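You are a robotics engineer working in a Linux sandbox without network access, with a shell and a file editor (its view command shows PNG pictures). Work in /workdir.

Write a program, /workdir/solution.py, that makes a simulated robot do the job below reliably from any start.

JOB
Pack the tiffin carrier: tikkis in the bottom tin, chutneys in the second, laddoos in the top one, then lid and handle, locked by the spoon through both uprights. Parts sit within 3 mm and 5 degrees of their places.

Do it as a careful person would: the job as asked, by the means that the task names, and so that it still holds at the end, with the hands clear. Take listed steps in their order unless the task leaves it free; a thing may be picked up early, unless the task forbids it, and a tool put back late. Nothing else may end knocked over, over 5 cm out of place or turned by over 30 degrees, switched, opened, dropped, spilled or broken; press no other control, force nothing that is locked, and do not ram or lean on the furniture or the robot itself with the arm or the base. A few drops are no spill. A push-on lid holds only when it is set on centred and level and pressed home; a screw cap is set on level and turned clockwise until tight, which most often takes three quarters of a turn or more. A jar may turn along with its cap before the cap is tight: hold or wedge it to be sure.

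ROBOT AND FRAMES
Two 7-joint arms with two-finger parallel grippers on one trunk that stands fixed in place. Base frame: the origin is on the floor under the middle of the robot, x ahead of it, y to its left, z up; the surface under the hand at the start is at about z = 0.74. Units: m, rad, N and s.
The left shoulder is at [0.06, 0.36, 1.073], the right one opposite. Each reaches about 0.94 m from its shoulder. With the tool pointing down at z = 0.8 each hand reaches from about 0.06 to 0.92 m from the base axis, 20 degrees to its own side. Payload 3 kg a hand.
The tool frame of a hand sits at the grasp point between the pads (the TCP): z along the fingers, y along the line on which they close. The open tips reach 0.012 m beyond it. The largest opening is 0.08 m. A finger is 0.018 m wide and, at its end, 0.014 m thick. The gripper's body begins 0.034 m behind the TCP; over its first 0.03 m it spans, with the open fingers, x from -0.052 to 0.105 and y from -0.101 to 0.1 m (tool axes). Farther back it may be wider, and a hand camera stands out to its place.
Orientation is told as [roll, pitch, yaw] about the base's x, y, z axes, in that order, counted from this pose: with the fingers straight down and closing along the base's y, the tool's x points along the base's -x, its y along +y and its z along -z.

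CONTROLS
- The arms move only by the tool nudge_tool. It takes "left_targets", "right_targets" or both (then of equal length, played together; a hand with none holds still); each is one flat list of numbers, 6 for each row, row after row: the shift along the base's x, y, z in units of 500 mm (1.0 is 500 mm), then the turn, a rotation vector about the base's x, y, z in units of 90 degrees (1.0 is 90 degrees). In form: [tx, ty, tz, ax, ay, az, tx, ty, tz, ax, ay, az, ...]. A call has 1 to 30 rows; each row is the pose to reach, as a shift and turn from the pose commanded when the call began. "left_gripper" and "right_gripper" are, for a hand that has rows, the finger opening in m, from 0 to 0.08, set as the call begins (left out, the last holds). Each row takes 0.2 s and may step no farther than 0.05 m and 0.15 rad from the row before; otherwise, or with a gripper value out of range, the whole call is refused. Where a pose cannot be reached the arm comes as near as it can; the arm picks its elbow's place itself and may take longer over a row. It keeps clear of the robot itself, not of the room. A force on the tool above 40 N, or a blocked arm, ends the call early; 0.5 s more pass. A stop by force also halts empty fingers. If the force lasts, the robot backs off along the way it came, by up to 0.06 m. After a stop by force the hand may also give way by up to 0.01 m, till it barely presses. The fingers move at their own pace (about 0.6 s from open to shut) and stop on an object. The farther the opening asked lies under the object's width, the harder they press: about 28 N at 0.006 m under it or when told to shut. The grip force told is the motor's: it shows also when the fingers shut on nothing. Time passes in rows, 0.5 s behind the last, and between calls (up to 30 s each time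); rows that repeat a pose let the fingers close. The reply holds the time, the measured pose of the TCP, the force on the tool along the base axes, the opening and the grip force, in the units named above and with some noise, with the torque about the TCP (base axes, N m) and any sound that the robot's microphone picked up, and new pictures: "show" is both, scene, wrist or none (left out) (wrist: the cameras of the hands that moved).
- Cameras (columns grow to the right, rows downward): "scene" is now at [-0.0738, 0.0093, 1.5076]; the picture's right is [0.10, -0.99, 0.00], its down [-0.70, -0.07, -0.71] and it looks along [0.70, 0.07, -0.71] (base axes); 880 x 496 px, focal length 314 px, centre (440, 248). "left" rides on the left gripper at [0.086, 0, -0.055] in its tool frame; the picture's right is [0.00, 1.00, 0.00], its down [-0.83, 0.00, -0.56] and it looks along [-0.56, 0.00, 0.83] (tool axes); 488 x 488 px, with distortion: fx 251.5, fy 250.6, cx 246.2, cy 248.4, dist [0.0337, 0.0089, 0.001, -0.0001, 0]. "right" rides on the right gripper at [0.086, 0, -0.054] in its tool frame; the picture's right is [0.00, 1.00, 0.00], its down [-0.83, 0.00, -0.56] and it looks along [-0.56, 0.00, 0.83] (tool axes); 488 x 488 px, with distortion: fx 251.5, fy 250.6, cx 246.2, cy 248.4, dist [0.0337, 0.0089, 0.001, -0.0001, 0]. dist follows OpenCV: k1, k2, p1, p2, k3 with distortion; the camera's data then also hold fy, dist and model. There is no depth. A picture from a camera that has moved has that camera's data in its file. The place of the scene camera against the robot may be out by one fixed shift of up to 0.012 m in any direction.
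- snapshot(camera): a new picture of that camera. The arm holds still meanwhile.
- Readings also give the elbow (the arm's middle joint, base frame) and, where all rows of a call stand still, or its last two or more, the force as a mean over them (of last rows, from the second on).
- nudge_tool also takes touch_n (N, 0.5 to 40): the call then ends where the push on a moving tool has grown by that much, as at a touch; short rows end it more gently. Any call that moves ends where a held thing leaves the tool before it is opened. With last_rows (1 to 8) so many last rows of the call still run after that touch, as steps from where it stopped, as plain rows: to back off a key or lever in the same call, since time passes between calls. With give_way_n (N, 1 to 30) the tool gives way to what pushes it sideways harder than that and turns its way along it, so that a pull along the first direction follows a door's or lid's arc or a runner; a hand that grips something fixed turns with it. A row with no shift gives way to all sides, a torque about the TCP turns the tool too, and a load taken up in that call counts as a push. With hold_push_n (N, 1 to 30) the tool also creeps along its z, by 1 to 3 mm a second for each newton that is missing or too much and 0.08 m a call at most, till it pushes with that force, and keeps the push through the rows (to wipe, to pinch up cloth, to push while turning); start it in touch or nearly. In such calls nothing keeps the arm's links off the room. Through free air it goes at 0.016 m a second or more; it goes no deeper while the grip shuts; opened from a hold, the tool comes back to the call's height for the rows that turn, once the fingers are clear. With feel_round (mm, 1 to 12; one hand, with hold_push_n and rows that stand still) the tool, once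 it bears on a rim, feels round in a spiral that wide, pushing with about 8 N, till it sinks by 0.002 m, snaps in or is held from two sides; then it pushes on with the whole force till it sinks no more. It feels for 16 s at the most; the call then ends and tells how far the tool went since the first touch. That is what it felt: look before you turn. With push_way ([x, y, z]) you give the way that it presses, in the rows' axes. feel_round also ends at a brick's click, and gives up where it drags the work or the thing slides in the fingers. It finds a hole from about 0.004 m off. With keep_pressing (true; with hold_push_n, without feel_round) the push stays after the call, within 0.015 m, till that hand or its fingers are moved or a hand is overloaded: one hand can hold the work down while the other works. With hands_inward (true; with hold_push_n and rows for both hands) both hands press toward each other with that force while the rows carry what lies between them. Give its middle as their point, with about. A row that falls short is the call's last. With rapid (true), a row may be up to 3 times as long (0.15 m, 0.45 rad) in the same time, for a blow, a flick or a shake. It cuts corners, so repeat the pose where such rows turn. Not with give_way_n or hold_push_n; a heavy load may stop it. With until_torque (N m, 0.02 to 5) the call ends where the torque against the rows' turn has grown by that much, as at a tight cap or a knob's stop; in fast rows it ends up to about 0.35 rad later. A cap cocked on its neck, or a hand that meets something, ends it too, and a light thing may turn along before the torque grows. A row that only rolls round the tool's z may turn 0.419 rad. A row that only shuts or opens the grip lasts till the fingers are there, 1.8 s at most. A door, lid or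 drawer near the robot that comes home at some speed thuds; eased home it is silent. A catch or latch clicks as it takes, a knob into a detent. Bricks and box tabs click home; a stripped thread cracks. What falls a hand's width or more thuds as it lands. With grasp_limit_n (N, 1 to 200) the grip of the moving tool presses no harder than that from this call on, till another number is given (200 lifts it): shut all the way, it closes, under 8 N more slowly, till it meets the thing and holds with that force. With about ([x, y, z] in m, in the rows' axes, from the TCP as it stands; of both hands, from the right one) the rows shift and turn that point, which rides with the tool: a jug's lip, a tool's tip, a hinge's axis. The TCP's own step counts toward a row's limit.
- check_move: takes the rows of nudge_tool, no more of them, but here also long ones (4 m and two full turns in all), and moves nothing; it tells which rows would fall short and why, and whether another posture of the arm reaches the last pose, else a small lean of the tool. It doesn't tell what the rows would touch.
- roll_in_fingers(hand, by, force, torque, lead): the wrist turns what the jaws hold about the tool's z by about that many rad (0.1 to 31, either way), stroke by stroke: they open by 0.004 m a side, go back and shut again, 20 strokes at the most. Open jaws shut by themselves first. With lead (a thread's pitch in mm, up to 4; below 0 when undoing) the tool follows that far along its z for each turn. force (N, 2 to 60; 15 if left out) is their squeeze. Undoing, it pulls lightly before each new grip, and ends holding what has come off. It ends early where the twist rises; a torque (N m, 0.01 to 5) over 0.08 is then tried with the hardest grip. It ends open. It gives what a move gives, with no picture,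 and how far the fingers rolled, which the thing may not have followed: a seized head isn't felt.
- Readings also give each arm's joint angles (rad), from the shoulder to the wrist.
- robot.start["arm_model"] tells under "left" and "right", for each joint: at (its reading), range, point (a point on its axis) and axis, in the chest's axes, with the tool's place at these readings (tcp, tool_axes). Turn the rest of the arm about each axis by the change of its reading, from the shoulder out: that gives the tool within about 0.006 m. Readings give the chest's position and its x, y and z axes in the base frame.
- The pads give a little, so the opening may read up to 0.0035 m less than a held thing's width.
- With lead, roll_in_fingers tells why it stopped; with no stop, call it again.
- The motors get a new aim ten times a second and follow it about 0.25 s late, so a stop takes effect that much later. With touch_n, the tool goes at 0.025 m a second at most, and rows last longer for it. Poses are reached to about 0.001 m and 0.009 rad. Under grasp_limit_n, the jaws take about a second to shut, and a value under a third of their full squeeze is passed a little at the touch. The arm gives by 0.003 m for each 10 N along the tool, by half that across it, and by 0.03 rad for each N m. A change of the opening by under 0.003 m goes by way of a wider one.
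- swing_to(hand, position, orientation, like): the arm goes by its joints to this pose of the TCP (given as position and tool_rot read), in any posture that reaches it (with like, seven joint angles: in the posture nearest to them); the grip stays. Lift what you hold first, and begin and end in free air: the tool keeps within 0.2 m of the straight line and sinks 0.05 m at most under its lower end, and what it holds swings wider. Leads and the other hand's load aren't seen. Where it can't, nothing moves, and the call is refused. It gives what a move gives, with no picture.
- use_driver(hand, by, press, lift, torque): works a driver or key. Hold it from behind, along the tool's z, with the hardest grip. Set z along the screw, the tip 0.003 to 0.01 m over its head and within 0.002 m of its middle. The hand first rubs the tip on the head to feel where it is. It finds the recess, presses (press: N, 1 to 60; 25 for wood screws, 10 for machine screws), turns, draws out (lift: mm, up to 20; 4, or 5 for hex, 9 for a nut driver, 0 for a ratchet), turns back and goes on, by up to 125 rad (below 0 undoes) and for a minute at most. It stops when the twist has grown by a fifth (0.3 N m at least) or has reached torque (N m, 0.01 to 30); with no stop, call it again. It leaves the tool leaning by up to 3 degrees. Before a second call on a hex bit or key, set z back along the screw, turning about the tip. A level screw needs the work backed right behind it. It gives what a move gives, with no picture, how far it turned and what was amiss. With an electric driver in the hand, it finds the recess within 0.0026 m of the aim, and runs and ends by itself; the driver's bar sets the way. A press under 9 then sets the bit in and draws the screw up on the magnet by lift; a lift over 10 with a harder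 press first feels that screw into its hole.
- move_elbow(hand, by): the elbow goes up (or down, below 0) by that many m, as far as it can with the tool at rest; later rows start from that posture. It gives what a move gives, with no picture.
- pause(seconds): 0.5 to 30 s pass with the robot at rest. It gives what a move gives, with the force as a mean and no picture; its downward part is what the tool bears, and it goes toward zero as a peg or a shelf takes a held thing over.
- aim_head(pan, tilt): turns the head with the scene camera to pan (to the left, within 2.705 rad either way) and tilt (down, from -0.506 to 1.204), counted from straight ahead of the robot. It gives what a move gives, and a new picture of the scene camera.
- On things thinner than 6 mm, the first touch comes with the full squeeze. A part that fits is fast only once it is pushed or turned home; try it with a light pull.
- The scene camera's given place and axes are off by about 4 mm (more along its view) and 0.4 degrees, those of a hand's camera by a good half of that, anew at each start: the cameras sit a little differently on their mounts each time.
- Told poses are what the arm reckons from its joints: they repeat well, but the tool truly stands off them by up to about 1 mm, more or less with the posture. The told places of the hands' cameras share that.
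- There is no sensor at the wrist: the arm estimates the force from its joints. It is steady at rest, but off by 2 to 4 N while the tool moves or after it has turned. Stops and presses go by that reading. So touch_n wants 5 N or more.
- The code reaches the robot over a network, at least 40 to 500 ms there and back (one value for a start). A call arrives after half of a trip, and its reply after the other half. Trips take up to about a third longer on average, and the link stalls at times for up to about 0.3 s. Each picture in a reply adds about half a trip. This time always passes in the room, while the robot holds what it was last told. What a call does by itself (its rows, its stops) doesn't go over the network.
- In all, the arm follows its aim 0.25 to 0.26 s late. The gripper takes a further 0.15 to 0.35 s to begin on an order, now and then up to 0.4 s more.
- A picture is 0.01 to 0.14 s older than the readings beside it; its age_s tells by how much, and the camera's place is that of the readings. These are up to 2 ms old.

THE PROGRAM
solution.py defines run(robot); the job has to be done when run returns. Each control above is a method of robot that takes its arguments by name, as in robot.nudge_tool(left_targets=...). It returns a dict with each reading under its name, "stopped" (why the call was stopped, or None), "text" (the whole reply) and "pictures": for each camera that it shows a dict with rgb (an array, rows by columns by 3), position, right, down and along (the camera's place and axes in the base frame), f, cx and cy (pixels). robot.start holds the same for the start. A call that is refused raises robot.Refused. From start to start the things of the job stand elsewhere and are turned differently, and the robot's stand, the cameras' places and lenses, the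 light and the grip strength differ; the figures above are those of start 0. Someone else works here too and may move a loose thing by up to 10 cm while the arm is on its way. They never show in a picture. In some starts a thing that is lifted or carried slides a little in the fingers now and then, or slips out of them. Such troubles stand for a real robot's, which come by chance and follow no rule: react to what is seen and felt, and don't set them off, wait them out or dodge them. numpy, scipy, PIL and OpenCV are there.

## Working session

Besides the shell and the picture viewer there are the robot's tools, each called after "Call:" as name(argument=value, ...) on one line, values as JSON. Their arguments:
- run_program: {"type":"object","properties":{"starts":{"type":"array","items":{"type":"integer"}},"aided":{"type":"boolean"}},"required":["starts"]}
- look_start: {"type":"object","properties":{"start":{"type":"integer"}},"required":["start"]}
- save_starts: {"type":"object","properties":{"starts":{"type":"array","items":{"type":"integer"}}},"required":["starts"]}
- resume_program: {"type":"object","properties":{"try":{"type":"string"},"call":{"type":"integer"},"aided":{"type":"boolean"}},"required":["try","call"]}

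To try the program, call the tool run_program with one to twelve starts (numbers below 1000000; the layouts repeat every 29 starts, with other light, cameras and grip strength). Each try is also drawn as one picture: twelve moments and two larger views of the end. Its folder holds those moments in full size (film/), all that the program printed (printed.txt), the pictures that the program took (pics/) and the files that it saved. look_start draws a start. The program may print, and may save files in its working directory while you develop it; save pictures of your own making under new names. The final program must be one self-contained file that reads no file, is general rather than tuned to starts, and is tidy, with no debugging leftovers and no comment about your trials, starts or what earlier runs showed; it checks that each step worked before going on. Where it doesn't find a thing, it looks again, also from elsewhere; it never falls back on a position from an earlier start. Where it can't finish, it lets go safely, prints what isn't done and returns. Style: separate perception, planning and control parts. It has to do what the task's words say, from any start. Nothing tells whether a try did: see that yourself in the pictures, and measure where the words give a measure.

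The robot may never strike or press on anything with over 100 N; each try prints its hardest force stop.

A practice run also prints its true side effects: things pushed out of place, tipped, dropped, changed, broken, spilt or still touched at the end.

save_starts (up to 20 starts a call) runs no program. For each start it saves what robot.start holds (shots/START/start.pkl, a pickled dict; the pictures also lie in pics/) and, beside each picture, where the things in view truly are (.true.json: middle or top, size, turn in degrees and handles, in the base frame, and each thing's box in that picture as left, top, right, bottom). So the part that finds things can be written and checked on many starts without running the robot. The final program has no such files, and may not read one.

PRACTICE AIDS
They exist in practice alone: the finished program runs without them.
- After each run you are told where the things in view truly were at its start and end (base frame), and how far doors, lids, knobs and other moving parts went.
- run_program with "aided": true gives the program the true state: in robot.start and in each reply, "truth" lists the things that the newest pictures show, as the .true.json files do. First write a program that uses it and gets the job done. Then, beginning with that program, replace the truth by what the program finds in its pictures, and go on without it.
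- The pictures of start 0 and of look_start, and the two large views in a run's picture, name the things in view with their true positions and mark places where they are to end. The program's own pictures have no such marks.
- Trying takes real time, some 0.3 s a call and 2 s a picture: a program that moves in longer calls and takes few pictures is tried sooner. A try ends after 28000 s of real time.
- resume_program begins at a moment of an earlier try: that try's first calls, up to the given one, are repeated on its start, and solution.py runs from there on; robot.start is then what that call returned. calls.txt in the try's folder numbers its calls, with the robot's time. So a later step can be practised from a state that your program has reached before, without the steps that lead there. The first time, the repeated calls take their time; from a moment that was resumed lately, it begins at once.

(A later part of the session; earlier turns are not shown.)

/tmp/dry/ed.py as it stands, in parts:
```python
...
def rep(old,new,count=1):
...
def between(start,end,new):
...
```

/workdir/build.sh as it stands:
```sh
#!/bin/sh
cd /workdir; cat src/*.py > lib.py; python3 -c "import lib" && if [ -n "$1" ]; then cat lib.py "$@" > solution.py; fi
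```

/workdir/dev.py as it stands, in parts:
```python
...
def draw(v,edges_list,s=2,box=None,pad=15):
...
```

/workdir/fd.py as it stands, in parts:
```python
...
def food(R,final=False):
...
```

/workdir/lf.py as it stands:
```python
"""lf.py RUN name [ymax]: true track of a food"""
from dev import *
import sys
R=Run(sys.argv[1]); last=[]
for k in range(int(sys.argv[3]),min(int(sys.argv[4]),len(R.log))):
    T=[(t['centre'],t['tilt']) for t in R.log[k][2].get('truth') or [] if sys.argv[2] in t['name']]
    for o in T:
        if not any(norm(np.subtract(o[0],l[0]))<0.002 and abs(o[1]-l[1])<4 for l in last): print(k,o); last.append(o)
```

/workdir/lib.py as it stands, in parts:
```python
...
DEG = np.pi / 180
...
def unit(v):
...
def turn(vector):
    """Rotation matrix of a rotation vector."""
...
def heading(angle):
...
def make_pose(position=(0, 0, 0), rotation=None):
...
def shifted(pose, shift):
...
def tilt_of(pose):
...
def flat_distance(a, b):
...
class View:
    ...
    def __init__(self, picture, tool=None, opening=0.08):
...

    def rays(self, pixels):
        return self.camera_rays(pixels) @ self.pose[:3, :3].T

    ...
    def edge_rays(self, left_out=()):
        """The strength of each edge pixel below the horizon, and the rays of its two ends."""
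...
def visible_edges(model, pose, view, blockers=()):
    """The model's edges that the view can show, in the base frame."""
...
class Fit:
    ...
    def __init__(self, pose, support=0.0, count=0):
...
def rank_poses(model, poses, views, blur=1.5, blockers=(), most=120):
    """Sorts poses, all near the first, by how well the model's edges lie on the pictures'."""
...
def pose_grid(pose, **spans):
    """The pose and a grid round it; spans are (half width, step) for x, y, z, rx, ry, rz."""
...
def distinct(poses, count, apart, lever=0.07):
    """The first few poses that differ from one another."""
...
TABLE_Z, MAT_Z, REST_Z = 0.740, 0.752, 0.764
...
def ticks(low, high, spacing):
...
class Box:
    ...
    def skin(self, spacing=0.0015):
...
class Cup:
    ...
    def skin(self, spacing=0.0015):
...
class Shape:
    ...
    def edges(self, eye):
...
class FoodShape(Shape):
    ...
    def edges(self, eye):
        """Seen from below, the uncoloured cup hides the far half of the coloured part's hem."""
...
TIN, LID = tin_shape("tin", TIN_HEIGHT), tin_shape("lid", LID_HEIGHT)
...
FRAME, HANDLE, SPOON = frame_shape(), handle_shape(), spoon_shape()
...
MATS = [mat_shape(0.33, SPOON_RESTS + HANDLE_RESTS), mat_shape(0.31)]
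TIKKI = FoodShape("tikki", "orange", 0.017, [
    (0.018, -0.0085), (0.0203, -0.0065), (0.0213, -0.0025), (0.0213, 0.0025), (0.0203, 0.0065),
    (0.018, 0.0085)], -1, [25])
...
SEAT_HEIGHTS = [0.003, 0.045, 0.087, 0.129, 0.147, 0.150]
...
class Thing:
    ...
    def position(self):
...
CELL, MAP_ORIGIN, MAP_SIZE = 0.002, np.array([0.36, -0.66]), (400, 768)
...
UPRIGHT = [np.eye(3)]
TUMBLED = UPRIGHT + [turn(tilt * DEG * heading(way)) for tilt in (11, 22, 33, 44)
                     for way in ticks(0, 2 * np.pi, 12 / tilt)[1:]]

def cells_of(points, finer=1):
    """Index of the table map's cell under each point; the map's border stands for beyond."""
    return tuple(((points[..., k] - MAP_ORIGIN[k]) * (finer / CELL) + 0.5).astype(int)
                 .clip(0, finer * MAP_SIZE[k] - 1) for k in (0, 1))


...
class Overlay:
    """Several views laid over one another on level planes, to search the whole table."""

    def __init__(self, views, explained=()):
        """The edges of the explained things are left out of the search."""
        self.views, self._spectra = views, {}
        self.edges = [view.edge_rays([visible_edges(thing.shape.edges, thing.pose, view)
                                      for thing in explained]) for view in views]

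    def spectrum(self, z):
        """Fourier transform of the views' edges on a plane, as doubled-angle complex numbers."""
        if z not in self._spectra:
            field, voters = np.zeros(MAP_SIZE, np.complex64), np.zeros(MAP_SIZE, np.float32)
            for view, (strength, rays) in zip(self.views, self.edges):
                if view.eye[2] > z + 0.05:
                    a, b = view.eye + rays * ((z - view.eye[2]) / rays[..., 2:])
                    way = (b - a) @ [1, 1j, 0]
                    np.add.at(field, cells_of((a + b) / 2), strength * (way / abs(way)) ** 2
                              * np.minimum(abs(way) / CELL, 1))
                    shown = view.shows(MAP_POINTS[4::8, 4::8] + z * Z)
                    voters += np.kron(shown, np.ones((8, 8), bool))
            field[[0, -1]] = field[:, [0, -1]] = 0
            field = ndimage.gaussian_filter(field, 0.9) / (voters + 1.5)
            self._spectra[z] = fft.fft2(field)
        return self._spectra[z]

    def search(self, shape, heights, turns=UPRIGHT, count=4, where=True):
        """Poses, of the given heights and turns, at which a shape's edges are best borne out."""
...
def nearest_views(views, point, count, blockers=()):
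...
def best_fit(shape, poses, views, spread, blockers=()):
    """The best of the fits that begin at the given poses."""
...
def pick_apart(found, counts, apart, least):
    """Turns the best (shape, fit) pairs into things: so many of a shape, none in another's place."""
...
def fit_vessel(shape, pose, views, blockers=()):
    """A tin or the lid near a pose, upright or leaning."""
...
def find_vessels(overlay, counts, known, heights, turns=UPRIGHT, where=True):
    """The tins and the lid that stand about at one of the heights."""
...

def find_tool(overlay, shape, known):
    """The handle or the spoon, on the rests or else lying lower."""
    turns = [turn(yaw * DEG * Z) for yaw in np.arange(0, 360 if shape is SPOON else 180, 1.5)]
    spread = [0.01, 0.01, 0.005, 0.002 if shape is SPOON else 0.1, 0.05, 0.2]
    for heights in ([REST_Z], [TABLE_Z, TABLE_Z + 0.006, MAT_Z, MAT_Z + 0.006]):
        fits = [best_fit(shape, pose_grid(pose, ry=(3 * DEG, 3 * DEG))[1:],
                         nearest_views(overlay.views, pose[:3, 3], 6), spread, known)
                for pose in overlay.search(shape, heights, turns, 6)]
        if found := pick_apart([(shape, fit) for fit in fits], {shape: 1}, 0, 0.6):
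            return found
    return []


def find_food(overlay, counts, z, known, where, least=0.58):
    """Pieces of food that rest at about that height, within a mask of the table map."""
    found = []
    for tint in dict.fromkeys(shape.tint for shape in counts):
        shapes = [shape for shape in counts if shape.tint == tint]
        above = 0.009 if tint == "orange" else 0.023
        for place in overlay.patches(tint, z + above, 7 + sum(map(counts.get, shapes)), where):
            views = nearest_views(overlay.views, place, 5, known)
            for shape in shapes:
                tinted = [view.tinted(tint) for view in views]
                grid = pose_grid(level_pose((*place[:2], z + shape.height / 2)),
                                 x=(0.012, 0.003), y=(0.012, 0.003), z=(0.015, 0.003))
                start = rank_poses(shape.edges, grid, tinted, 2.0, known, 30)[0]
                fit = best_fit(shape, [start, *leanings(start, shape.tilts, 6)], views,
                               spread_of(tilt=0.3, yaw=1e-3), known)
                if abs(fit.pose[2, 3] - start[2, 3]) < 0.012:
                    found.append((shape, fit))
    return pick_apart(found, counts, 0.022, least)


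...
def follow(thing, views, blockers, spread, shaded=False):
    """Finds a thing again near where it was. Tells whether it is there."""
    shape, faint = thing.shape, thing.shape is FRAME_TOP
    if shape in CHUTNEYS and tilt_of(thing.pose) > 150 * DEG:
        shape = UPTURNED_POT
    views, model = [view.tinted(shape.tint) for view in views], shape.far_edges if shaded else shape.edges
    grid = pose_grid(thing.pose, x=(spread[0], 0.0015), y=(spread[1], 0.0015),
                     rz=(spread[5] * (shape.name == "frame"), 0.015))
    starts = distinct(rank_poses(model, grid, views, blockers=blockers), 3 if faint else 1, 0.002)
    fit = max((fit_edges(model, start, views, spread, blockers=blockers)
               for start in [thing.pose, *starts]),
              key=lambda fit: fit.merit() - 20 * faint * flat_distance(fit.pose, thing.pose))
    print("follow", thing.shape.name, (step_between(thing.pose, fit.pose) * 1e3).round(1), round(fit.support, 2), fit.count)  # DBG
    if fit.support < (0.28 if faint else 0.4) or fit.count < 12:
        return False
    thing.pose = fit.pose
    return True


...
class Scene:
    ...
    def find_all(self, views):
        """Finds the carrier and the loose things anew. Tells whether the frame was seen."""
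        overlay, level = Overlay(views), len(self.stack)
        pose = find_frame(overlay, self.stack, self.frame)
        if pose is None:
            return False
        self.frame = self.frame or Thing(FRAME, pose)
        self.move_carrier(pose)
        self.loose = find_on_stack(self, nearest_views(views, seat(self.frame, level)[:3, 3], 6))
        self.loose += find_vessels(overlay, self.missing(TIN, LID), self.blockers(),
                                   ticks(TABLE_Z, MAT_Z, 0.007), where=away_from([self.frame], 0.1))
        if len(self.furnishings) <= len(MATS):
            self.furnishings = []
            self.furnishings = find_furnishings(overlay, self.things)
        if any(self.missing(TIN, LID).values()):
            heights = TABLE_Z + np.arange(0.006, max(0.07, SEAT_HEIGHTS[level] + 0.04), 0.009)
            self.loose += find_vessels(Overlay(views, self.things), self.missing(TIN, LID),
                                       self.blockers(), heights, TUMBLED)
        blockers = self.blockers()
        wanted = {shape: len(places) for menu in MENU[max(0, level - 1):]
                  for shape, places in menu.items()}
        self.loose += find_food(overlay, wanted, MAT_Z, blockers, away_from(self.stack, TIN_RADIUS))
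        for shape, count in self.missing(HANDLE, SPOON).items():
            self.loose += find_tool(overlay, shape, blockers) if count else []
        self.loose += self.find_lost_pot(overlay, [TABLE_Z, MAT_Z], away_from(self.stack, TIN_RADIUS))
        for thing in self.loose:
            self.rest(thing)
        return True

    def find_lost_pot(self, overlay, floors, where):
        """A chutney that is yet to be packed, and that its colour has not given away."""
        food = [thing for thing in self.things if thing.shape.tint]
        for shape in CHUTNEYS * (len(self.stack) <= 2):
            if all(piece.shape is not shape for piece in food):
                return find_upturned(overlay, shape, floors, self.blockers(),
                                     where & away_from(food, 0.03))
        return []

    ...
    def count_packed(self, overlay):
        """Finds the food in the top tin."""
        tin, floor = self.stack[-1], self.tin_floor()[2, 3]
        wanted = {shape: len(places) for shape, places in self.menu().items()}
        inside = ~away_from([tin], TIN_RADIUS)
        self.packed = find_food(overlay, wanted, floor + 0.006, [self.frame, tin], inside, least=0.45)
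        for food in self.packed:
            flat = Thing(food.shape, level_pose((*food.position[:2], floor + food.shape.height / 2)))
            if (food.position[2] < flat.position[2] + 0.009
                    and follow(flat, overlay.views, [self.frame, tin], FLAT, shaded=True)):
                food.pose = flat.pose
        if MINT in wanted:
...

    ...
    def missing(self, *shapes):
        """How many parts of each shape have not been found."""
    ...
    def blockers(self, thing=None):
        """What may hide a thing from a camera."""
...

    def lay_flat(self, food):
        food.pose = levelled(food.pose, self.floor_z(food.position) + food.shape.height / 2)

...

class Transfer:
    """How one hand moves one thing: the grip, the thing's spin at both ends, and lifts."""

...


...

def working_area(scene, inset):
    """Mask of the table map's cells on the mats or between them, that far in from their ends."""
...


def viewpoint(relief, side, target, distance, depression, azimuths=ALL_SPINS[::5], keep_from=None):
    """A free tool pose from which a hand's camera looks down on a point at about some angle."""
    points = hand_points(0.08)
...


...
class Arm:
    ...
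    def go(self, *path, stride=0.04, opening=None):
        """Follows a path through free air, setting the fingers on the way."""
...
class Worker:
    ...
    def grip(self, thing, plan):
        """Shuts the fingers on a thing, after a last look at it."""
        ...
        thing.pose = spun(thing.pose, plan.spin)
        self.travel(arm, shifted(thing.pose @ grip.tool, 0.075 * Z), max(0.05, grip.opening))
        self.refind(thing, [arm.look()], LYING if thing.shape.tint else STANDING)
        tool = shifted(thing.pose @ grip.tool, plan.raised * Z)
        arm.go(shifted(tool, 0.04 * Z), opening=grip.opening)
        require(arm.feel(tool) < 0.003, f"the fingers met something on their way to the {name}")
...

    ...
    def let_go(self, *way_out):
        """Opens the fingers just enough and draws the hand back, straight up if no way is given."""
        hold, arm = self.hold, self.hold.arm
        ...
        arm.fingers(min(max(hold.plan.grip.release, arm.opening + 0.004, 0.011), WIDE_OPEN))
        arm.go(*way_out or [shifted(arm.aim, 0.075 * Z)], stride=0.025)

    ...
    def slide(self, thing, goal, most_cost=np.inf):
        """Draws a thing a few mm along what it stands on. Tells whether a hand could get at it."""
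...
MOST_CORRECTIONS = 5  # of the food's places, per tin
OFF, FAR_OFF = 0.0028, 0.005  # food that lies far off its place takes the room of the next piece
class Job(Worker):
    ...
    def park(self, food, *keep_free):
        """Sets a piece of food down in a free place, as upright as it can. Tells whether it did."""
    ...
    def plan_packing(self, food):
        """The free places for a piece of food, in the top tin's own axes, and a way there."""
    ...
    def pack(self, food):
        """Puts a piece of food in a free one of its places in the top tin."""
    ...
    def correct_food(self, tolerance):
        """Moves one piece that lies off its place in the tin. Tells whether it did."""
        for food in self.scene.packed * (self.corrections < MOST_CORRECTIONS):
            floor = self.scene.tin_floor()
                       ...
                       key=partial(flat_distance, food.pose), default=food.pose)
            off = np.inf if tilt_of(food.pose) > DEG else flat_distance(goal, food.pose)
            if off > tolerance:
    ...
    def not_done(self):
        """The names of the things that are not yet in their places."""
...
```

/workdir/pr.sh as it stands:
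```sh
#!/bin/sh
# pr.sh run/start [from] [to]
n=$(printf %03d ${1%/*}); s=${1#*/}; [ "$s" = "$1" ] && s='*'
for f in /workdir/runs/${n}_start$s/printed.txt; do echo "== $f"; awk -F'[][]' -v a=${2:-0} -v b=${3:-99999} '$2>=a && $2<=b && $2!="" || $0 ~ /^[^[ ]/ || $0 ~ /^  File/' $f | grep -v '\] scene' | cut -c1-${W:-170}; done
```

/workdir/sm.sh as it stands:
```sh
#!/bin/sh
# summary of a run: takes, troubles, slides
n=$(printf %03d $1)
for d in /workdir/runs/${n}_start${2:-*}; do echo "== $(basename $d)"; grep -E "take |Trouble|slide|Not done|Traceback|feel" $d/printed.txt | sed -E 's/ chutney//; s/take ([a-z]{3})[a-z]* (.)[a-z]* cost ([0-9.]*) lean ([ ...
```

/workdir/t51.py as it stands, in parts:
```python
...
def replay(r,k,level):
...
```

```bash
cd /workdir && cat > e.py <<'E'
from ed import *
rep('''            if (food.position[2] < flat.position[2] + 0.009
                    and follow(''','''            toppled = food.shape is not TIKKI and tilt_of(food.pose) > 50 * DEG
            if (not toppled and food.position[2] < flat.position[2] + 0.009
                    and follow(''')
between('''            off = np.inf if tilt_of(food.pose) > DEG else''','''        return False

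    def fill_tin''','''            toppled, off = tilt_of(food.pose) > DEG, flat_distance(goal, food.pose)
            self.corrections += toppled or off > tolerance
            if toppled:
                if self.park(food):
                    return True
            elif tolerance < off < 0.008 and self.slide(food, goal, 10 if off < FAR_OFF else np.inf):
                return True
            elif off > FAR_OFF and self.plan_packing(food)[1]:
                self.pack(food)
                return True
''')
rep('''self.scene.packed * (self.corrections < MOST_CORRECTIONS)''','''self.scene.packed * int(self.corrections < MOST_CORRECTIONS)''')
E
python3 e.py && ./build.sh; ./pr.sh 29/29 50 170 | grep -v "frames\|on stack" | cut -c1-190; grep "\] scene" runs/029_start29/printed.txt | sed -n 2,3p | cut -c1-260; python3 cr.py 0.13 300 29/29 62 78 0.69,0.3,0.78
```

```text
== /workdir/runs/029_start29/printed.txt
[50] take tin left cost 0.0 lean 0 raised 0.0 drop 0.0
[52] follow tin [-0.3 -0.2 -0.5  2.4  5.   0.1] 0.7 281
[55] width 0.003 25.6
[57] in hand tin [-0.5 -0.1  0.1 13.1 -3.1  0. ] 0.6 76
[58] DROP tin [0.6361 0.2488 0.8799]
[59] Trouble: the left arm was practice drop
[86] follow frame [-0.2  0.4  0.4  2.   1.9 -7.5] 0.66 1470
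[86] take tin left cost 0.1 lean 0 raised 0.0 drop 0.0
[88] follow tin [-0.3 -0.7  0.  -0.7  1.6 -0.7] 0.72 162
[90] feel [ 1.   0.1 22.   4.6 -1.3  0.8] stopped in row 3 (left hand): the force on the tool changed by as much [ 1.  -0.5  1. ]
[90] Trouble: the fingers met something on their way to the tin
[125] follow frame [ 0.2 -0.   0.8  4.3  1.8  6. ] 0.65 1396
[126] take tin left cost 0.0 lean 0 raised 0.0 drop 0.0
[128] follow tin [-0.3 -0.1 -0.1  2.1  2.9 -1.7] 0.72 194
[130] feel [ 1.7  0.6 28.2  3.1 -9.6 -0.1] stopped in row 3 (left hand): the force on the tool changed by as much [1.9 2.3 0.5]
[130] Trouble: the fingers met something on their way to the tin
[165] follow frame [ 0.2 -0.2  0.5  5.9  1.4 10.5] 0.64 1398
[167] take tin left cost 0.0 lean 0 raised 0.0 drop 0.0
[169] follow tin [ 0.1 -0.2 -0.2  2.2  2.1 -1.5] 0.71 195
[78] scene [('frame', [0.612, 0.044, 0.74], 0), ('tin', [0.798, 0.207, 0.752], 0), ('lid', [0.838, 0.401, 0.752], 0), ('tin', [0.633, 0.207, 0.752], 0), ('tin', [0.676, 0.283, 0.786], 34), ('laddoo', [0.669, -0.386, 0.768], 0), ('laddoo', [0.67, -0.328, 0.768]
[118] scene [('frame', [0.612, 0.044, 0.74], 0), ('lid', [0.838, 0.401, 0.752], 0), ('tin', [0.798, 0.207, 0.752], 0), ('tin', [0.633, 0.207, 0.752], 0), ('tin', [0.691, 0.294, 0.779], 27), ('laddoo', [0.668, -0.385, 0.768], 0), ('laddoo', [0.661, -0.252, 0.76
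```

View /workdir/v/a.png

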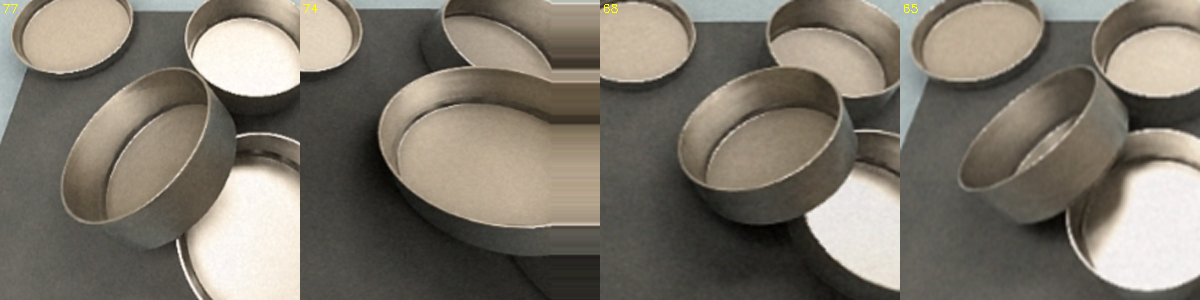

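```bash
cd /workdir && cat > e.py <<'E'
from ed import *
rep('''class Transfer:
''','''def backed_off(tool, distance):
    """A tool pose drawn back as steeply as it can be with the pads sliding along their faces."""
    closing = tool[:3, 1]
    return shifted(tool, distance * unit(Z - closing[2] * closing))


class Transfer:
''')
rep('shifted(thing.pose @ grip.tool, 0.075 * Z)','backed_off(thing.pose @ grip.tool, 0.075)')
rep('arm.go(shifted(tool, 0.04 * Z), opening=grip.opening)','arm.go(backed_off(tool, 0.04), opening=grip.opening)')
rep('[shifted(arm.aim, 0.075 * Z)]','[backed_off(arm.aim, 0.075)]')
rep('draws the hand back, straight up if no way is given.','draws the hand back, upward if no way is given.')
E
python3 e.py && ./build.sh; ./pr.sh 29/28 360 500 | grep -v "frames\|packed\|follow" | cut -c1-150; grep "\] scene" runs/029_start28/printed.txt | sed -n 7,9p | cut -c1-420; python3 lf.py 29/28 "tiffin tin" 360 480 | cut -c1-200 | head; python3 cr.py 0.15 300 29/28 370 388 0.6,0.2,0.8 29/28 650 667 0.58,0.13,0.88
```

```text
== /workdir/runs/029_start28/printed.txt
[364] width 0.0027 37.4
[366] in hand tin [ 0.1 -0.1 -0.3 14.5 -3.5  0. ] 0.56 88
[367] DROP tin [0.6351 0.1609 0.9593]
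[368] Trouble: the left arm was practice drop
[387] on stack tin [  -0.7   -0.2    2.2 -208.   -68.5   -3.7] 0.16 1331
[395] Trouble: a tin is not to be seen
[423] on stack tin [ -1.1   1.1   6.8 -47.7  28.3  -0.7] 0.14 1364
[433] take tin right cost 0.3 lean 10 raised 0.0 drop 0.0
[438] width 0.0027 37.8
[438] slide tin [  2.8  -0.9 -44.9]
[447] Trouble: a tin is not to be seen
[476] on stack tin [  -0.9   -1.7    8.8 -178.3   35.2   -2. ] 0.16 1387
[484] take tin left cost 0.3 lean 0 raised 0.0 drop 0.0
[490] width 0.0022 37.9
[492] in hand tin [-0.7 -0.  -0.1  9.2 -5.6  0. ] 0.6 76
[494] in hand tin [-0.1 -0.1 -0.1  1.1  1.1  0. ] 0.56 76
[497] in hand tin [ 0.1 -0.1 -0.2  1.2 -0.   0. ] 0.64 73
[499] feel [-0.1  0.2  0.7 -1.2  0.2 -3.4] stopped in row 1 (left hand): the force on the tool changed by as much [-0.8 -0.8  0.9]
[387] scene [('frame', [0.604, 0.128, 0.74], 0), ('tin', [0.602, 0.129, 0.743], 1), ('tin', [0.604, 0.129, 0.785], 0), ('tamarind chutney', [0.596, 0.1, 0.804], 0), ('mint chutney', [0.61, 0.16, 0.804], 0), ('lid', [0.85, 0.485, 0.752], 0), ('laddoo', [0.685, -0.201, 0.768], 0), ('laddoo', [0.686, -0.277, 0.768], 0), ('laddoo', [0.683, -0.125, 0.768], 0), ('laddoo', [0.694, -0.008, 0.768], 0), ('handle', [0.767, -0.2
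[423] scene [('frame', [0.604, 0.128, 0.74], 0), ('tin', [0.602, 0.129, 0.743], 1), ('tin', [0.602, 0.129, 0.785], 0), ('tamarind chutney', [0.596, 0.1, 0.804], 0), ('mint chutney', [0.609, 0.16, 0.804], 0), ('lid', [0.85, 0.485, 0.752], 0), ('laddoo', [0.685, -0.201, 0.768], 0), ('laddoo', [0.686, -0.277, 0.768], 0), ('laddoo', [0.683, -0.125, 0.768], 0), ('laddoo', [0.693, -0.008, 0.768], 0), ('handle', [0.767, -0.
[476] scene [('frame', [0.604, 0.128, 0.74], 0), ('tin', [0.602, 0.129, 0.743], 1), ('tin', [0.605, 0.128, 0.785], 0), ('tamarind chutney', [0.596, 0.1, 0.804], 0), ('mint chutney', [0.609, 0.16, 0.804], 0), ('tin', [0.738, 0.116, 0.74], 0), ('lid', [0.85, 0.485, 0.752], 0), ('laddoo', [0.685, -0.201, 0.768], 0), ('laddoo', [0.693, -0.008, 0.768], 0), ('laddoo', [0.683, -0.125, 0.768], 0), ('laddoo', [0.686, -0.277, 
360 ([0.638, 0.318, 0.776], 0)
360 ([0.603, 0.129, 0.767], 0)
360 ([0.603, 0.129, 0.809], 0)
365 ([0.638, 0.317, 0.806], 0)
367 ([0.699, 0.174, 0.949], 0)
368 ([0.718, 0.134, 0.804], 54)
437 ([0.738, 0.116, 0.765], 1)
440 ([0.605, 0.128, 0.809], 0)
```

View /workdir/v/a.png

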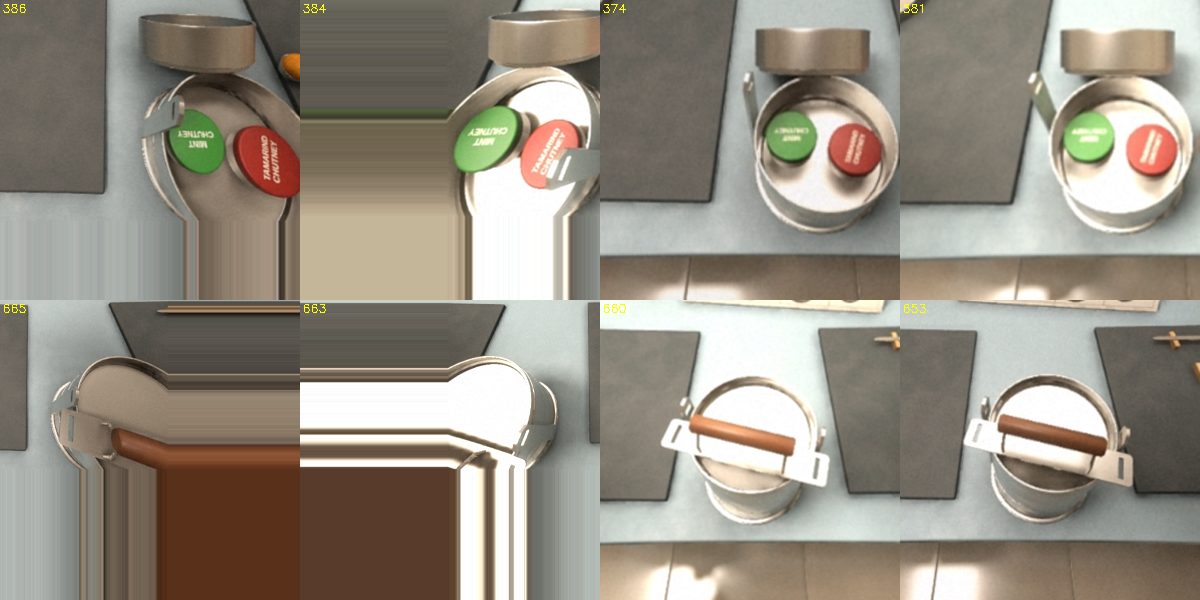

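```bash
cd /workdir && cat > e.py <<'E'
from ed import *
between('''TUMBLED = UPRIGHT''','''

def cells_of''','''LEANING, STEEP = ([turn(tilt * DEG * heading(way)) for tilt in tilts
                   for way in ticks(0, 2 * np.pi, 12 / max(tilt, 1))[1:]]
                  for tilts in [(0, 11, 22, 33, 44), (55, 66)])
''')
between('''        if any(self.missing(TIN, LID).values()):''','''        blockers = self.blockers()''','''        heights = TABLE_Z + np.arange(0.006, max(0.07, SEAT_HEIGHTS[level] + 0.04), 0.009)
        for turns in (LEANING, STEEP):
            if any(self.missing(TIN, LID).values()):
                self.loose += find_vessels(Overlay(views, self.things), self.missing(TIN, LID),
                                           self.blockers(), heights, turns)
''')
between('''def find_tool(''','''def find_food(''','''def find_tool(overlay, shape, known, heights, slope=0, roll=0):
    """The handle or the spoon, at one of the heights and sloping by up to so many degrees."""
    turns = [turn(yaw * DEG * Z) @ turn(roll * DEG * X)
             for yaw in np.arange(0, 360 if shape is SPOON or roll else 180, 1.5)]
    spread, found = [0.01, 0.01, 0.005, 0.002 if shape is SPOON else 0.1, 0.05, 0.2], []
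    for pose in overlay.search(shape, heights, turns, 6):
        views = nearest_views(overlay.views, pose[:3, 3], 6)
        starts = list(pose_grid(pose, ry=(3 * DEG, 3 * DEG))[1:])
        if slope:
            grid = pose_grid(pose, x=(0.012, 0.006), y=(0.006, 0.003), z=(0.012, 0.004),
                             ry=(slope * DEG, 3 * DEG), rz=(6 * DEG, 2 * DEG))
            starts += distinct(rank_poses(shape.edges, grid, views, most=60), 3, 0.006)
        found.append((shape, best_fit(shape, starts, views, spread, known)))
    print("tool", shape.name, roll, [(f.pose[:3, 3].round(3).tolist(), round(float(f.support), 2)) for _, f in found if f.support > 0.35])  # DBG
    return pick_apart(found, {shape: 1}, 0, 0.6)


''')
rep('''        for shape, count in self.missing(HANDLE, SPOON).items():
            self.loose += find_tool(overlay, shape, blockers) if count else []
''','''        for shape, count in self.missing(HANDLE, SPOON).items():
            self.loose += find_tool(overlay, shape, blockers, [REST_Z]) if count else []
        for shape, roll, heights in FALLEN_TOOLS:
            if self.missing(shape)[shape]:
                self.loose += find_tool(Overlay(views, self.things), shape, blockers, heights, 15, roll)
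''')
rep('''

def cells_of''','''FLOORS = np.r_[ticks(TABLE_Z, REST_Z, 0.0061), TABLE_Z + SEAT_HEIGHTS[4] + ticks(-0.006, 0.006, 0.006)]
FALLEN_TOOLS = [  # a shape, its roll in degrees, and the heights at which it may lie like that
    (HANDLE, 0, FLOORS), (HANDLE, 100, FLOORS + 0.015), (SPOON, 0, FLOORS), (SPOON, 180, FLOORS + 0.003)]


def cells_of''')
E
python3 e.py && ./build.sh; (python3 t51.py 29/28 387 2 29/28 423 2 > o1.txt &  python3 t51.py 29/28 666 4 29/28 702 4 > o2.txt; wait); cat o1.txt o2.txt | grep -v "^frames\|^on stack\|^upt" | cut -c1-300
```

```text
tool handle 0 [([0.767, -0.207, 0.763], 0.82), ([0.444, 0.325, 0.762], 0.39), ([0.443, 0.609, 0.762], 0.42), ([0.444, 0.475, 0.769], 0.41), ([0.443, -0.146, 0.767], 0.38)]
tool spoon 0 [([0.843, -0.181, 0.761], 0.8)]
29/28 387 10 views 97 s
[('lid', [0.85, 0.485, 0.752], 0), ('ladd', [0.685, -0.201, 0.768], 0), ('ladd', [0.686, -0.277, 0.768], 0), ('ladd', [0.683, -0.125, 0.768], 0), ('ladd', [0.694, -0.008, 0.768], 0), ('hand', [0.767, -0.207, 0.764], 0), ('spoo', [0.843, -0.181, 0.761], 0)]
tool handle 0 [([0.767, -0.207, 0.763], 0.83), ([0.444, 0.609, 0.762], 0.41), ([0.445, 0.474, 0.768], 0.36), ([0.547, 0.429, 0.759], 0.36)]
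tool spoon 0 [([0.842, -0.181, 0.762], 0.82)]
29/28 423 18 views 122 s
[('lid', [0.85, 0.485, 0.752], 0), ('ladd', [0.685, -0.201, 0.768], 0), ('ladd', [0.686, -0.277, 0.768], 0), ('ladd', [0.683, -0.125, 0.768], 0), ('ladd', [0.693, -0.008, 0.768], 0), ('hand', [0.767, -0.207, 0.764], 0), ('spoo', [0.842, -0.181, 0.762], 0)]
tool handle 0 [([0.442, -0.146, 0.768], 0.4), ([0.445, 0.61, 0.77], 0.41)]
tool spoon 0 [([0.843, -0.181, 0.761], 0.8), ([0.561, 0.007, 0.76], 0.36)]
tool handle 0 [([0.442, -0.146, 0.761], 0.4), ([0.441, 0.617, 0.74], 0.42)]
tool handle 100 [([0.427, 0.301, 0.765], 0.41), ([0.424, 0.159, 0.748], 0.47), ([0.422, -0.002, 0.728], 0.52), ([0.426, -0.076, 0.76], 0.54), ([0.426, -0.139, 0.762], 0.64)]
29/28 666 10 views 70 s
[('spoo', [0.843, -0.181, 0.761], 1), ('hand', [0.426, -0.139, 0.762], 98)]
tool handle 0 [([0.444, 0.476, 0.762], 0.37), ([0.444, 0.623, 0.766], 0.45), ([0.547, 0.452, 0.76], 0.37)]
tool spoon 0 [([0.842, -0.182, 0.762], 0.83)]
tool handle 0 [([0.443, 0.621, 0.757], 0.44), ([0.444, 0.476, 0.762], 0.37)]
tool handle 100 [([0.429, 0.603, 0.77], 0.64), ([0.429, 0.45, 0.77], 0.48), ([0.443, 0.101, 0.901], 0.35), ([0.43, 0.379, 0.775], 0.51)]
29/28 702 18 views 81 s
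[('spoo', [0.842, -0.182, 0.762], 0), ('hand', [0.429, 0.603, 0.77], 97)]
```

```bash
cd /workdir && cat > e.py <<'E'
from ed import *
between('''def working_area(''','''def viewpoint(''','')
rep('working_area(scene, ','scene.working_area(',0)
rep('''    def lay_flat(self, food):''','''    def working_area(self, inset):
        """Mask of the table map's cells on the mats or between them, that far in from their ends."""
        mats = [mat.skin()[::500] for mat in self.furnishings if mat.shape in MATS]
        area = np.zeros(MAP_SIZE, np.uint8)
        corners = np.int32(cells_of(np.vstack([*mats, self.frame.position])))
        cv2.fillConvexPoly(area, cv2.convexHull(corners.T[:, ::-1].copy()), 1)
        within, beyond = (cv2.distanceTransform(side, cv2.DIST_L2, 5) for side in (area, 1 - area))
        return (within - beyond) * CELL > inset

    def lay_flat(self, food):''')
rep('def find_tool(overlay, shape, known, heights, slope=0, roll=0):','def find_tool(overlay, shape, known, where, heights, slope=0, roll=0):')
rep('overlay.search(shape, heights, turns, 6):','overlay.search(shape, heights, turns, 6, where):')
rep('''        heights = TABLE_Z + np.arange(0.006, max(0.07,''','''        around = self.working_area(-0.06)
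        heights = TABLE_Z + np.arange(0.006, max(0.07,''')
rep('self.blockers(), heights, turns)','self.blockers(), heights, turns, around)')
rep('find_tool(overlay, shape, blockers, [REST_Z])','find_tool(overlay, shape, blockers, around, [REST_Z])')
rep('''find_tool(Overlay(views, self.things), shape, blockers, heights, 15, roll)''','''find_tool(Overlay(views, self.things), shape, blockers, around,
                                        heights, 15, roll)''')
E
python3 e.py && ./build.sh; cat > t53.py <<'E'
from t51 import *
lib.LEANING=lib.STEEP=[np.eye(3)]
R,V,S=replay('29/28',423,2)
O=Overlay(V,S.things)
P=make_pose((0,0,0),turn(54*DEG*heading(np.pi/2+0.05))); P[:3,3]=np.array([0.718,0.134,0.804])-0.024*P[:3,2]; print(P[:3,3])
nv=nearest_views(V,P[:3,3],6); f=fit_vessel(TIN,P,nv,S.blockers()); print(f.support,f.count,f.pose[:3,3],tilt_of(f.pose)/DEG)
for p in O.search(TIN,TABLE_Z+np.arange(0.006,0.127,0.009),STEEP,3,S.working_area(-0.06)):
    g=fit_vessel(TIN,p,nearest_views(V,p[:3,3],6),S.blockers()); print(p[:3,3],p[:3,2],g.support,g.pose[:3,3])
cv2.imwrite('v/a.png',np.hstack([cv2.resize(draw(v,[visible_edges(TIN.edges,f.pose,v,S.blockers())],2,'auto'),(200,200)) for v in nv]))
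E
(python3 t53.py > o1.txt &  python3 t51.py 29/28 666 4 29/28 702 4 > o2.txt; wait); cat o1.txt o2.txt | grep -v "^frames\|^on stack\|^upt\|tool spoon" | cut -c1-300
```

```text
tool handle 0 [([0.767, -0.207, 0.763], 0.83), ([0.547, 0.429, 0.759], 0.36)]
29/28 423 18 views 66 s
[0.6986 0.133  0.7899]
0.48091533242693135 1314 [0.6984 0.1342 0.7899] 54.48689932437274
[0.504 0.284 0.8  ] [-0.818  -0.0443  0.5736] 0.08594824601249647 [0.5054 0.2754 0.8038]
[0.504 0.2   0.8  ] [-0.818  -0.0443  0.5736] 0.0967135481575416 [0.5054 0.2055 0.8094]
[0.506 0.358 0.8  ] [-0.818  -0.0443  0.5736] 0.08782108820122556 [0.5047 0.3462 0.7916]
tool handle 0 []
tool handle 0 [([0.576, 0.135, 0.888], 0.77), ([0.513, -0.021, 0.916], 0.42), ([0.516, 0.39, 0.899], 0.49), ([0.514, -0.079, 0.903], 0.42), ([0.513, -0.178, 0.912], 0.44), ([0.516, 0.495, 0.902], 0.4)]
29/28 666 10 views 41 s
[('spoo', [0.843, -0.181, 0.761], 1), ('hand', [0.576, 0.135, 0.888], 0)]
tool handle 0 [([0.547, 0.452, 0.76], 0.37)]
tool handle 0 [([0.577, 0.135, 0.888], 0.75), ([0.513, 0.002, 0.914], 0.35), ([0.515, -0.074, 0.895], 0.37)]
29/28 702 18 views 51 s
[('spoo', [0.842, -0.182, 0.762], 0), ('hand', [0.577, 0.135, 0.888], 0)]
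```

View /workdir/v/a.png

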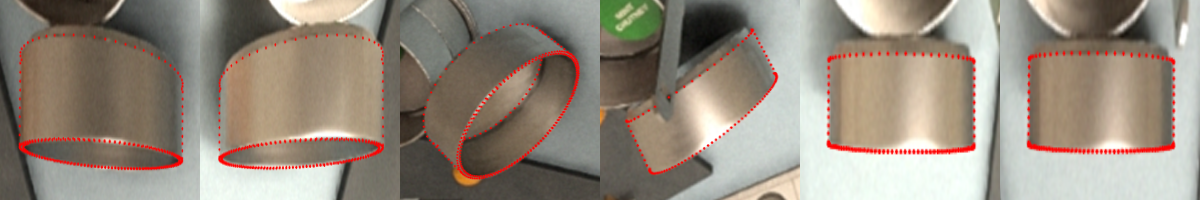

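```bash
cd /workdir && cat > e.py <<'E'
from ed import *
rep('def find_tool(overlay, shape, known, where, heights, slope=0, roll=0):','def find_tool(overlay, shape, known, heights, slope=0, roll=0):')
rep('overlay.search(shape, heights, turns, 6, where):','overlay.search(shape, heights, turns, 6):')
rep('''        around = self.working_area(-0.06)
''','')
rep('''find_vessels(Overlay(views, self.things), self.missing(TIN, LID),
                                           self.blockers(), heights, turns, around)''','''find_vessels(self.unexplained(views), self.missing(TIN, LID),
                                           self.blockers(), heights, turns)''')
rep('find_tool(overlay, shape, blockers, around, [REST_Z])','find_tool(overlay, shape, blockers, [REST_Z])')
rep('''find_tool(Overlay(views, self.things), shape, blockers, around,
                                        heights, 15, roll)''','''find_tool(self.unexplained(views), shape, blockers, heights, 15, roll)''')
between('''    def __init__(self, views, explained=()):''','''    def spectrum(''','''    def __init__(self, views, explained=(), area=None):
        """The edges of the explained things are left out, and those seen beyond an area."""
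        self.views, self._spectra, self.edges = views, {}, []
        for view in views:
            strength, rays = view.edge_rays([visible_edges(thing.shape.edges, thing.pose, view)
                                             for thing in explained])
            if area is not None:
                strength = strength * area[cells_of(view.at_height(rays[0], TABLE_Z))]
            self.edges.append((strength, rays))

''')
rep('a, b = view.eye + rays * ((z - view.eye[2]) / rays[..., 2:])','a, b = view.at_height(rays, z)')
rep('''    def rays(self, pixels):
''','''    def at_height(self, rays, z):
        return self.eye + rays * ((z - self.eye[2]) / rays[..., 2:])

    def rays(self, pixels):
''')
rep('''    def find_lost_pot(''','''    def unexplained(self, views):
        """What the views show in the working area besides the things that have been found."""
        return Overlay(views, self.things, self.working_area(-0.085))

    def find_lost_pot(''')
E
python3 e.py && ./build.sh; (python3 t51.py 29/28 387 2 29/28 423 2 > o1.txt &  python3 t51.py 29/28 666 4 29/29 78 0 > o2.txt; wait); cat o1.txt o2.txt | grep -v "^frames\|^on stack\|^upt\|tool spoon" | cut -c1-200
```

```text
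tool handle 0 [([0.767, -0.207, 0.763], 0.82), ([0.444, 0.325, 0.762], 0.39), ([0.443, 0.609, 0.762], 0.42), ([0.444, 0.475, 0.769], 0.41), ([0.443, -0.146, 0.767], 0.38)]
29/28 387 10 views 101 s
[('lid', [0.85, 0.485, 0.752], 0), ('tin', [0.699, 0.134, 0.79], 55), ('ladd', [0.685, -0.201, 0.768], 0), ('ladd', [0.686, -0.277, 0.768], 0), ('ladd', [0.683, -0.125, 0.768], 0), ('ladd', [0.694, -0
tool handle 0 [([0.767, -0.207, 0.763], 0.83), ([0.444, 0.609, 0.762], 0.41), ([0.445, 0.474, 0.768], 0.36), ([0.547, 0.429, 0.759], 0.36)]
29/28 423 18 views 109 s
[('lid', [0.85, 0.485, 0.752], 0), ('tin', [0.698, 0.134, 0.79], 54), ('ladd', [0.685, -0.201, 0.768], 0), ('ladd', [0.686, -0.277, 0.768], 0), ('ladd', [0.683, -0.125, 0.768], 0), ('ladd', [0.693, -0
tool handle 0 [([0.442, -0.146, 0.768], 0.4), ([0.445, 0.61, 0.77], 0.41)]
tool handle 0 [([0.576, 0.135, 0.888], 0.77), ([0.513, -0.021, 0.916], 0.42), ([0.516, 0.39, 0.899], 0.49), ([0.498, -0.152, 0.76], 0.45), ([0.514, -0.079, 0.903], 0.42), ([0.516, 0.449, 0.896], 0.47)
29/28 666 10 views 33 s
[('spoo', [0.843, -0.181, 0.761], 1), ('hand', [0.576, 0.135, 0.888], 0)]
tool handle 0 [([0.752, -0.326, 0.764], 0.89), ([0.444, -0.032, 0.768], 0.36), ([0.443, 0.59, 0.767], 0.42), ([0.539, 0.355, 0.759], 0.37)]
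29/29 78 10 views 54 s
[('tin', [0.798, 0.207, 0.752], 0), ('lid', [0.838, 0.401, 0.752], 0), ('tin', [0.633, 0.207, 0.752], 0), ('tin', [0.676, 0.283, 0.786], 34), ('ladd', [0.669, -0.386, 0.768], 0), ('ladd', [0.67, -0.32
```

```bash
cd /workdir && python3 -c "
from ed import *
rep('self.working_area(-0.085)','self.working_area(-0.07)')" && cat >> inj.py <<'E'
    globals()["MOST_SETBACKS"] = 99
    carry_on, seen = job.carry_on, []
    def limited(thorough):
        seen.append((sum(state["n"].values()), len(job.not_done())))
        if seen.count(seen[-1]) > PATIENCE:
            raise RuntimeError("stuck")
        carry_on(seen.count(seen[-1]) > 1)
    job.carry_on = limited
E
cat > res.py <<'E'
RESUME = (0, 0)
SEED, PATIENCE = 2, 3
DROPS = {"handle": (1, 4, 2, 30), "spoon": (1, 4, 2, 18)}
E
./build.sh rec.py res.py inj.py
```

```text
(no output)
```

Call:
resume_program(try="029_start29", call=62, aided=true)

```text
start 29: the program ran to its end; ended at 1383 s after 619 calls; force stops 0; side effects: none; picture: runs/031_start29/film.png
truly, at the start (base frame, m): tiffin frame middle [0.842, 0.015, 0.824], turned -8.0 degrees; tiffin tin middle [0.632, 0.208, 0.776], turned -90.0 degrees; tiffin tin middle [0.624, 0.426, 0.776], turned 149.0 degrees; tiffin tin middle [0.797, 0.208, 0.776], turned -90.0 degrees; shallow tiffin lid middle [0.838, 0.402, 0.761], turned 169.0 degrees; fried tikki middle [0.585, -0.031, 0.748], turned 8.0 degrees; laddoo middle [0.645, -0.052, 0.756], turned 9.0 degrees; fried tikki middle [0.589, -0.213, 0.76], turned -132.0 degrees; laddoo middle [0.66, -0.252, 0.768], turned -83.0 degrees; fried tikki middle [0.596, -0.337, 0.76], turned 17.0 degrees; laddoo middle [0.669, -0.328, 0.768], turned -83.0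 degrees; fried tikki middle [0.605, -0.412, 0.76], turned 67.0 degrees; laddoo middle [0.667, -0.386, 0.768], turned 32.0 degrees; mint chutney middle [0.757, -0.131, 0.768], turned -138.0 degrees; tamarind chutney middle [0.844, -0.157, 0.768], turned -77.0 degrees; carrying handle middle [0.751, -0.325, 0.787], turned -83.0 degrees
truly, at the end (base frame, m): tiffin frame middle [0.611, 0.044, 0.824], turned -90.0 degrees; tiffin tin middle [0.612, 0.044, 0.851], turned -89.0 degrees; tiffin tin middle [0.612, 0.045, 0.767], turned 47.0 degrees; tiffin tin middle [0.612, 0.044, 0.809], turned -142.0 degrees; shallow tiffin lid middle [0.612, 0.045, 0.878], turned 168.0 degrees; carrying handle middle [0.612, 0.044, 0.91], turned -90.0 degrees; locking spoon middle [0.619, -0.171, 0.756], turned -94.0 degrees; tin board middle [0.715, 0.29, 0.746], turned -90.0 degrees; food board middle [0.711, -0.285, 0.752], turned -83.0 degrees
 ~~~~^^^
  File "solution.py", line 2448, in run
    job.work()
    ~~~~~~~~^^
  File "solution.py", line 2431, in work
    self.carry_on(thorough=setbacks > 1)
    ~~~~~~~~~~~~~^^^^^^^^^^^^^^^^^^^^^^^
  File "solution.py", line 2536, in limited
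    raise RuntimeError("stuck")
RuntimeError: stuck
```

```bash
cd /workdir; ./sm.sh 31; python3 dr.py 31; ./pr.sh 31 500 700 | grep "tool\|Trouble" | cut -c1-200; python3 cr.py 0.13 300 31 590 619 0.619,-0.171,0.756
```

```text
== 031_start29
[26] tin l c0.1|[50] tik r c7.3 l11 d3|[64] tik r c9.0 l14 d10|[80] tik l c9.3 l11 d10|[96] tik r c11.1 l11 d17|[120] tin l c0.0|[134] feel [ 0.5 0.3 0.9 -2.3 -0.4 -3. ]|[144] min r c10.7 l8 d24|[158] tam r c6.1 l16 d7|[181] tin l c0.1|[195] feel [ 0.6 0.2 3.1 -1.2 -5.5 2.7]|[205] lad r c2.9 l18|[219] lad r c3.2 l18|[233] lad r c3.3 l18|[247] lad r c2.5 l27|[265] lad l c4.3 l18 d1|[286] lid l c0.0|[310] han r c0.1|[319] Trouble: the right arm was practice drop|[347] han r c0.1|[355] Trouble: the right arm was practice drop|[383] han r c0.5 l15|[390] Trouble: the right arm was practice drop|[417] han l c0.8|[424] Trouble: the left arm was practice drop|[450] han l c1.2 l15|[474] spo r c0.8 l8|[483] Trouble: the right arm was practice drop|[511] spo r c0.6|[520] Trouble: the right arm was practice drop|[547] Trouble: no hand can bring the spoon to its place|[582] Trouble: no hand can bring the spoon to its place|[617] Trouble: no hand can bring the spoon to its place|Traceback (most recent call last):|
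031_start29 318 handle z0.97 > [0.58, 0.047, 0.91] t0 | 354 handle z0.96 > [0.581, 0.046, 0.91] t0 | 389 handle z0.95 > [0.579, 0.046, 0.91] t0 | 423 handle z0.95 > [0.578, 0.047, 0.91] t0 | 482 spoon z0.84 | 519 spoon z0.88
[502] tool spoon 0 [([0.77, -0.272, 0.756], 0.79), ([0.543, -0.217, 0.747], 0.41)]
[520] Trouble: the right arm was practice drop
[539] tool spoon 0 [([0.543, -0.218, 0.75], 0.4), ([0.622, -0.148, 0.751], 0.7)]
[547] Trouble: no hand can bring the spoon to its place
[575] tool spoon 0 [([0.622, -0.148, 0.751], 0.67), ([0.553, 0.356, 0.761], 0.35)]
[582] Trouble: no hand can bring the spoon to its place
[610] tool spoon 0 [([0.622, -0.148, 0.751], 0.67)]
[617] Trouble: no hand can bring the spoon to its place
```

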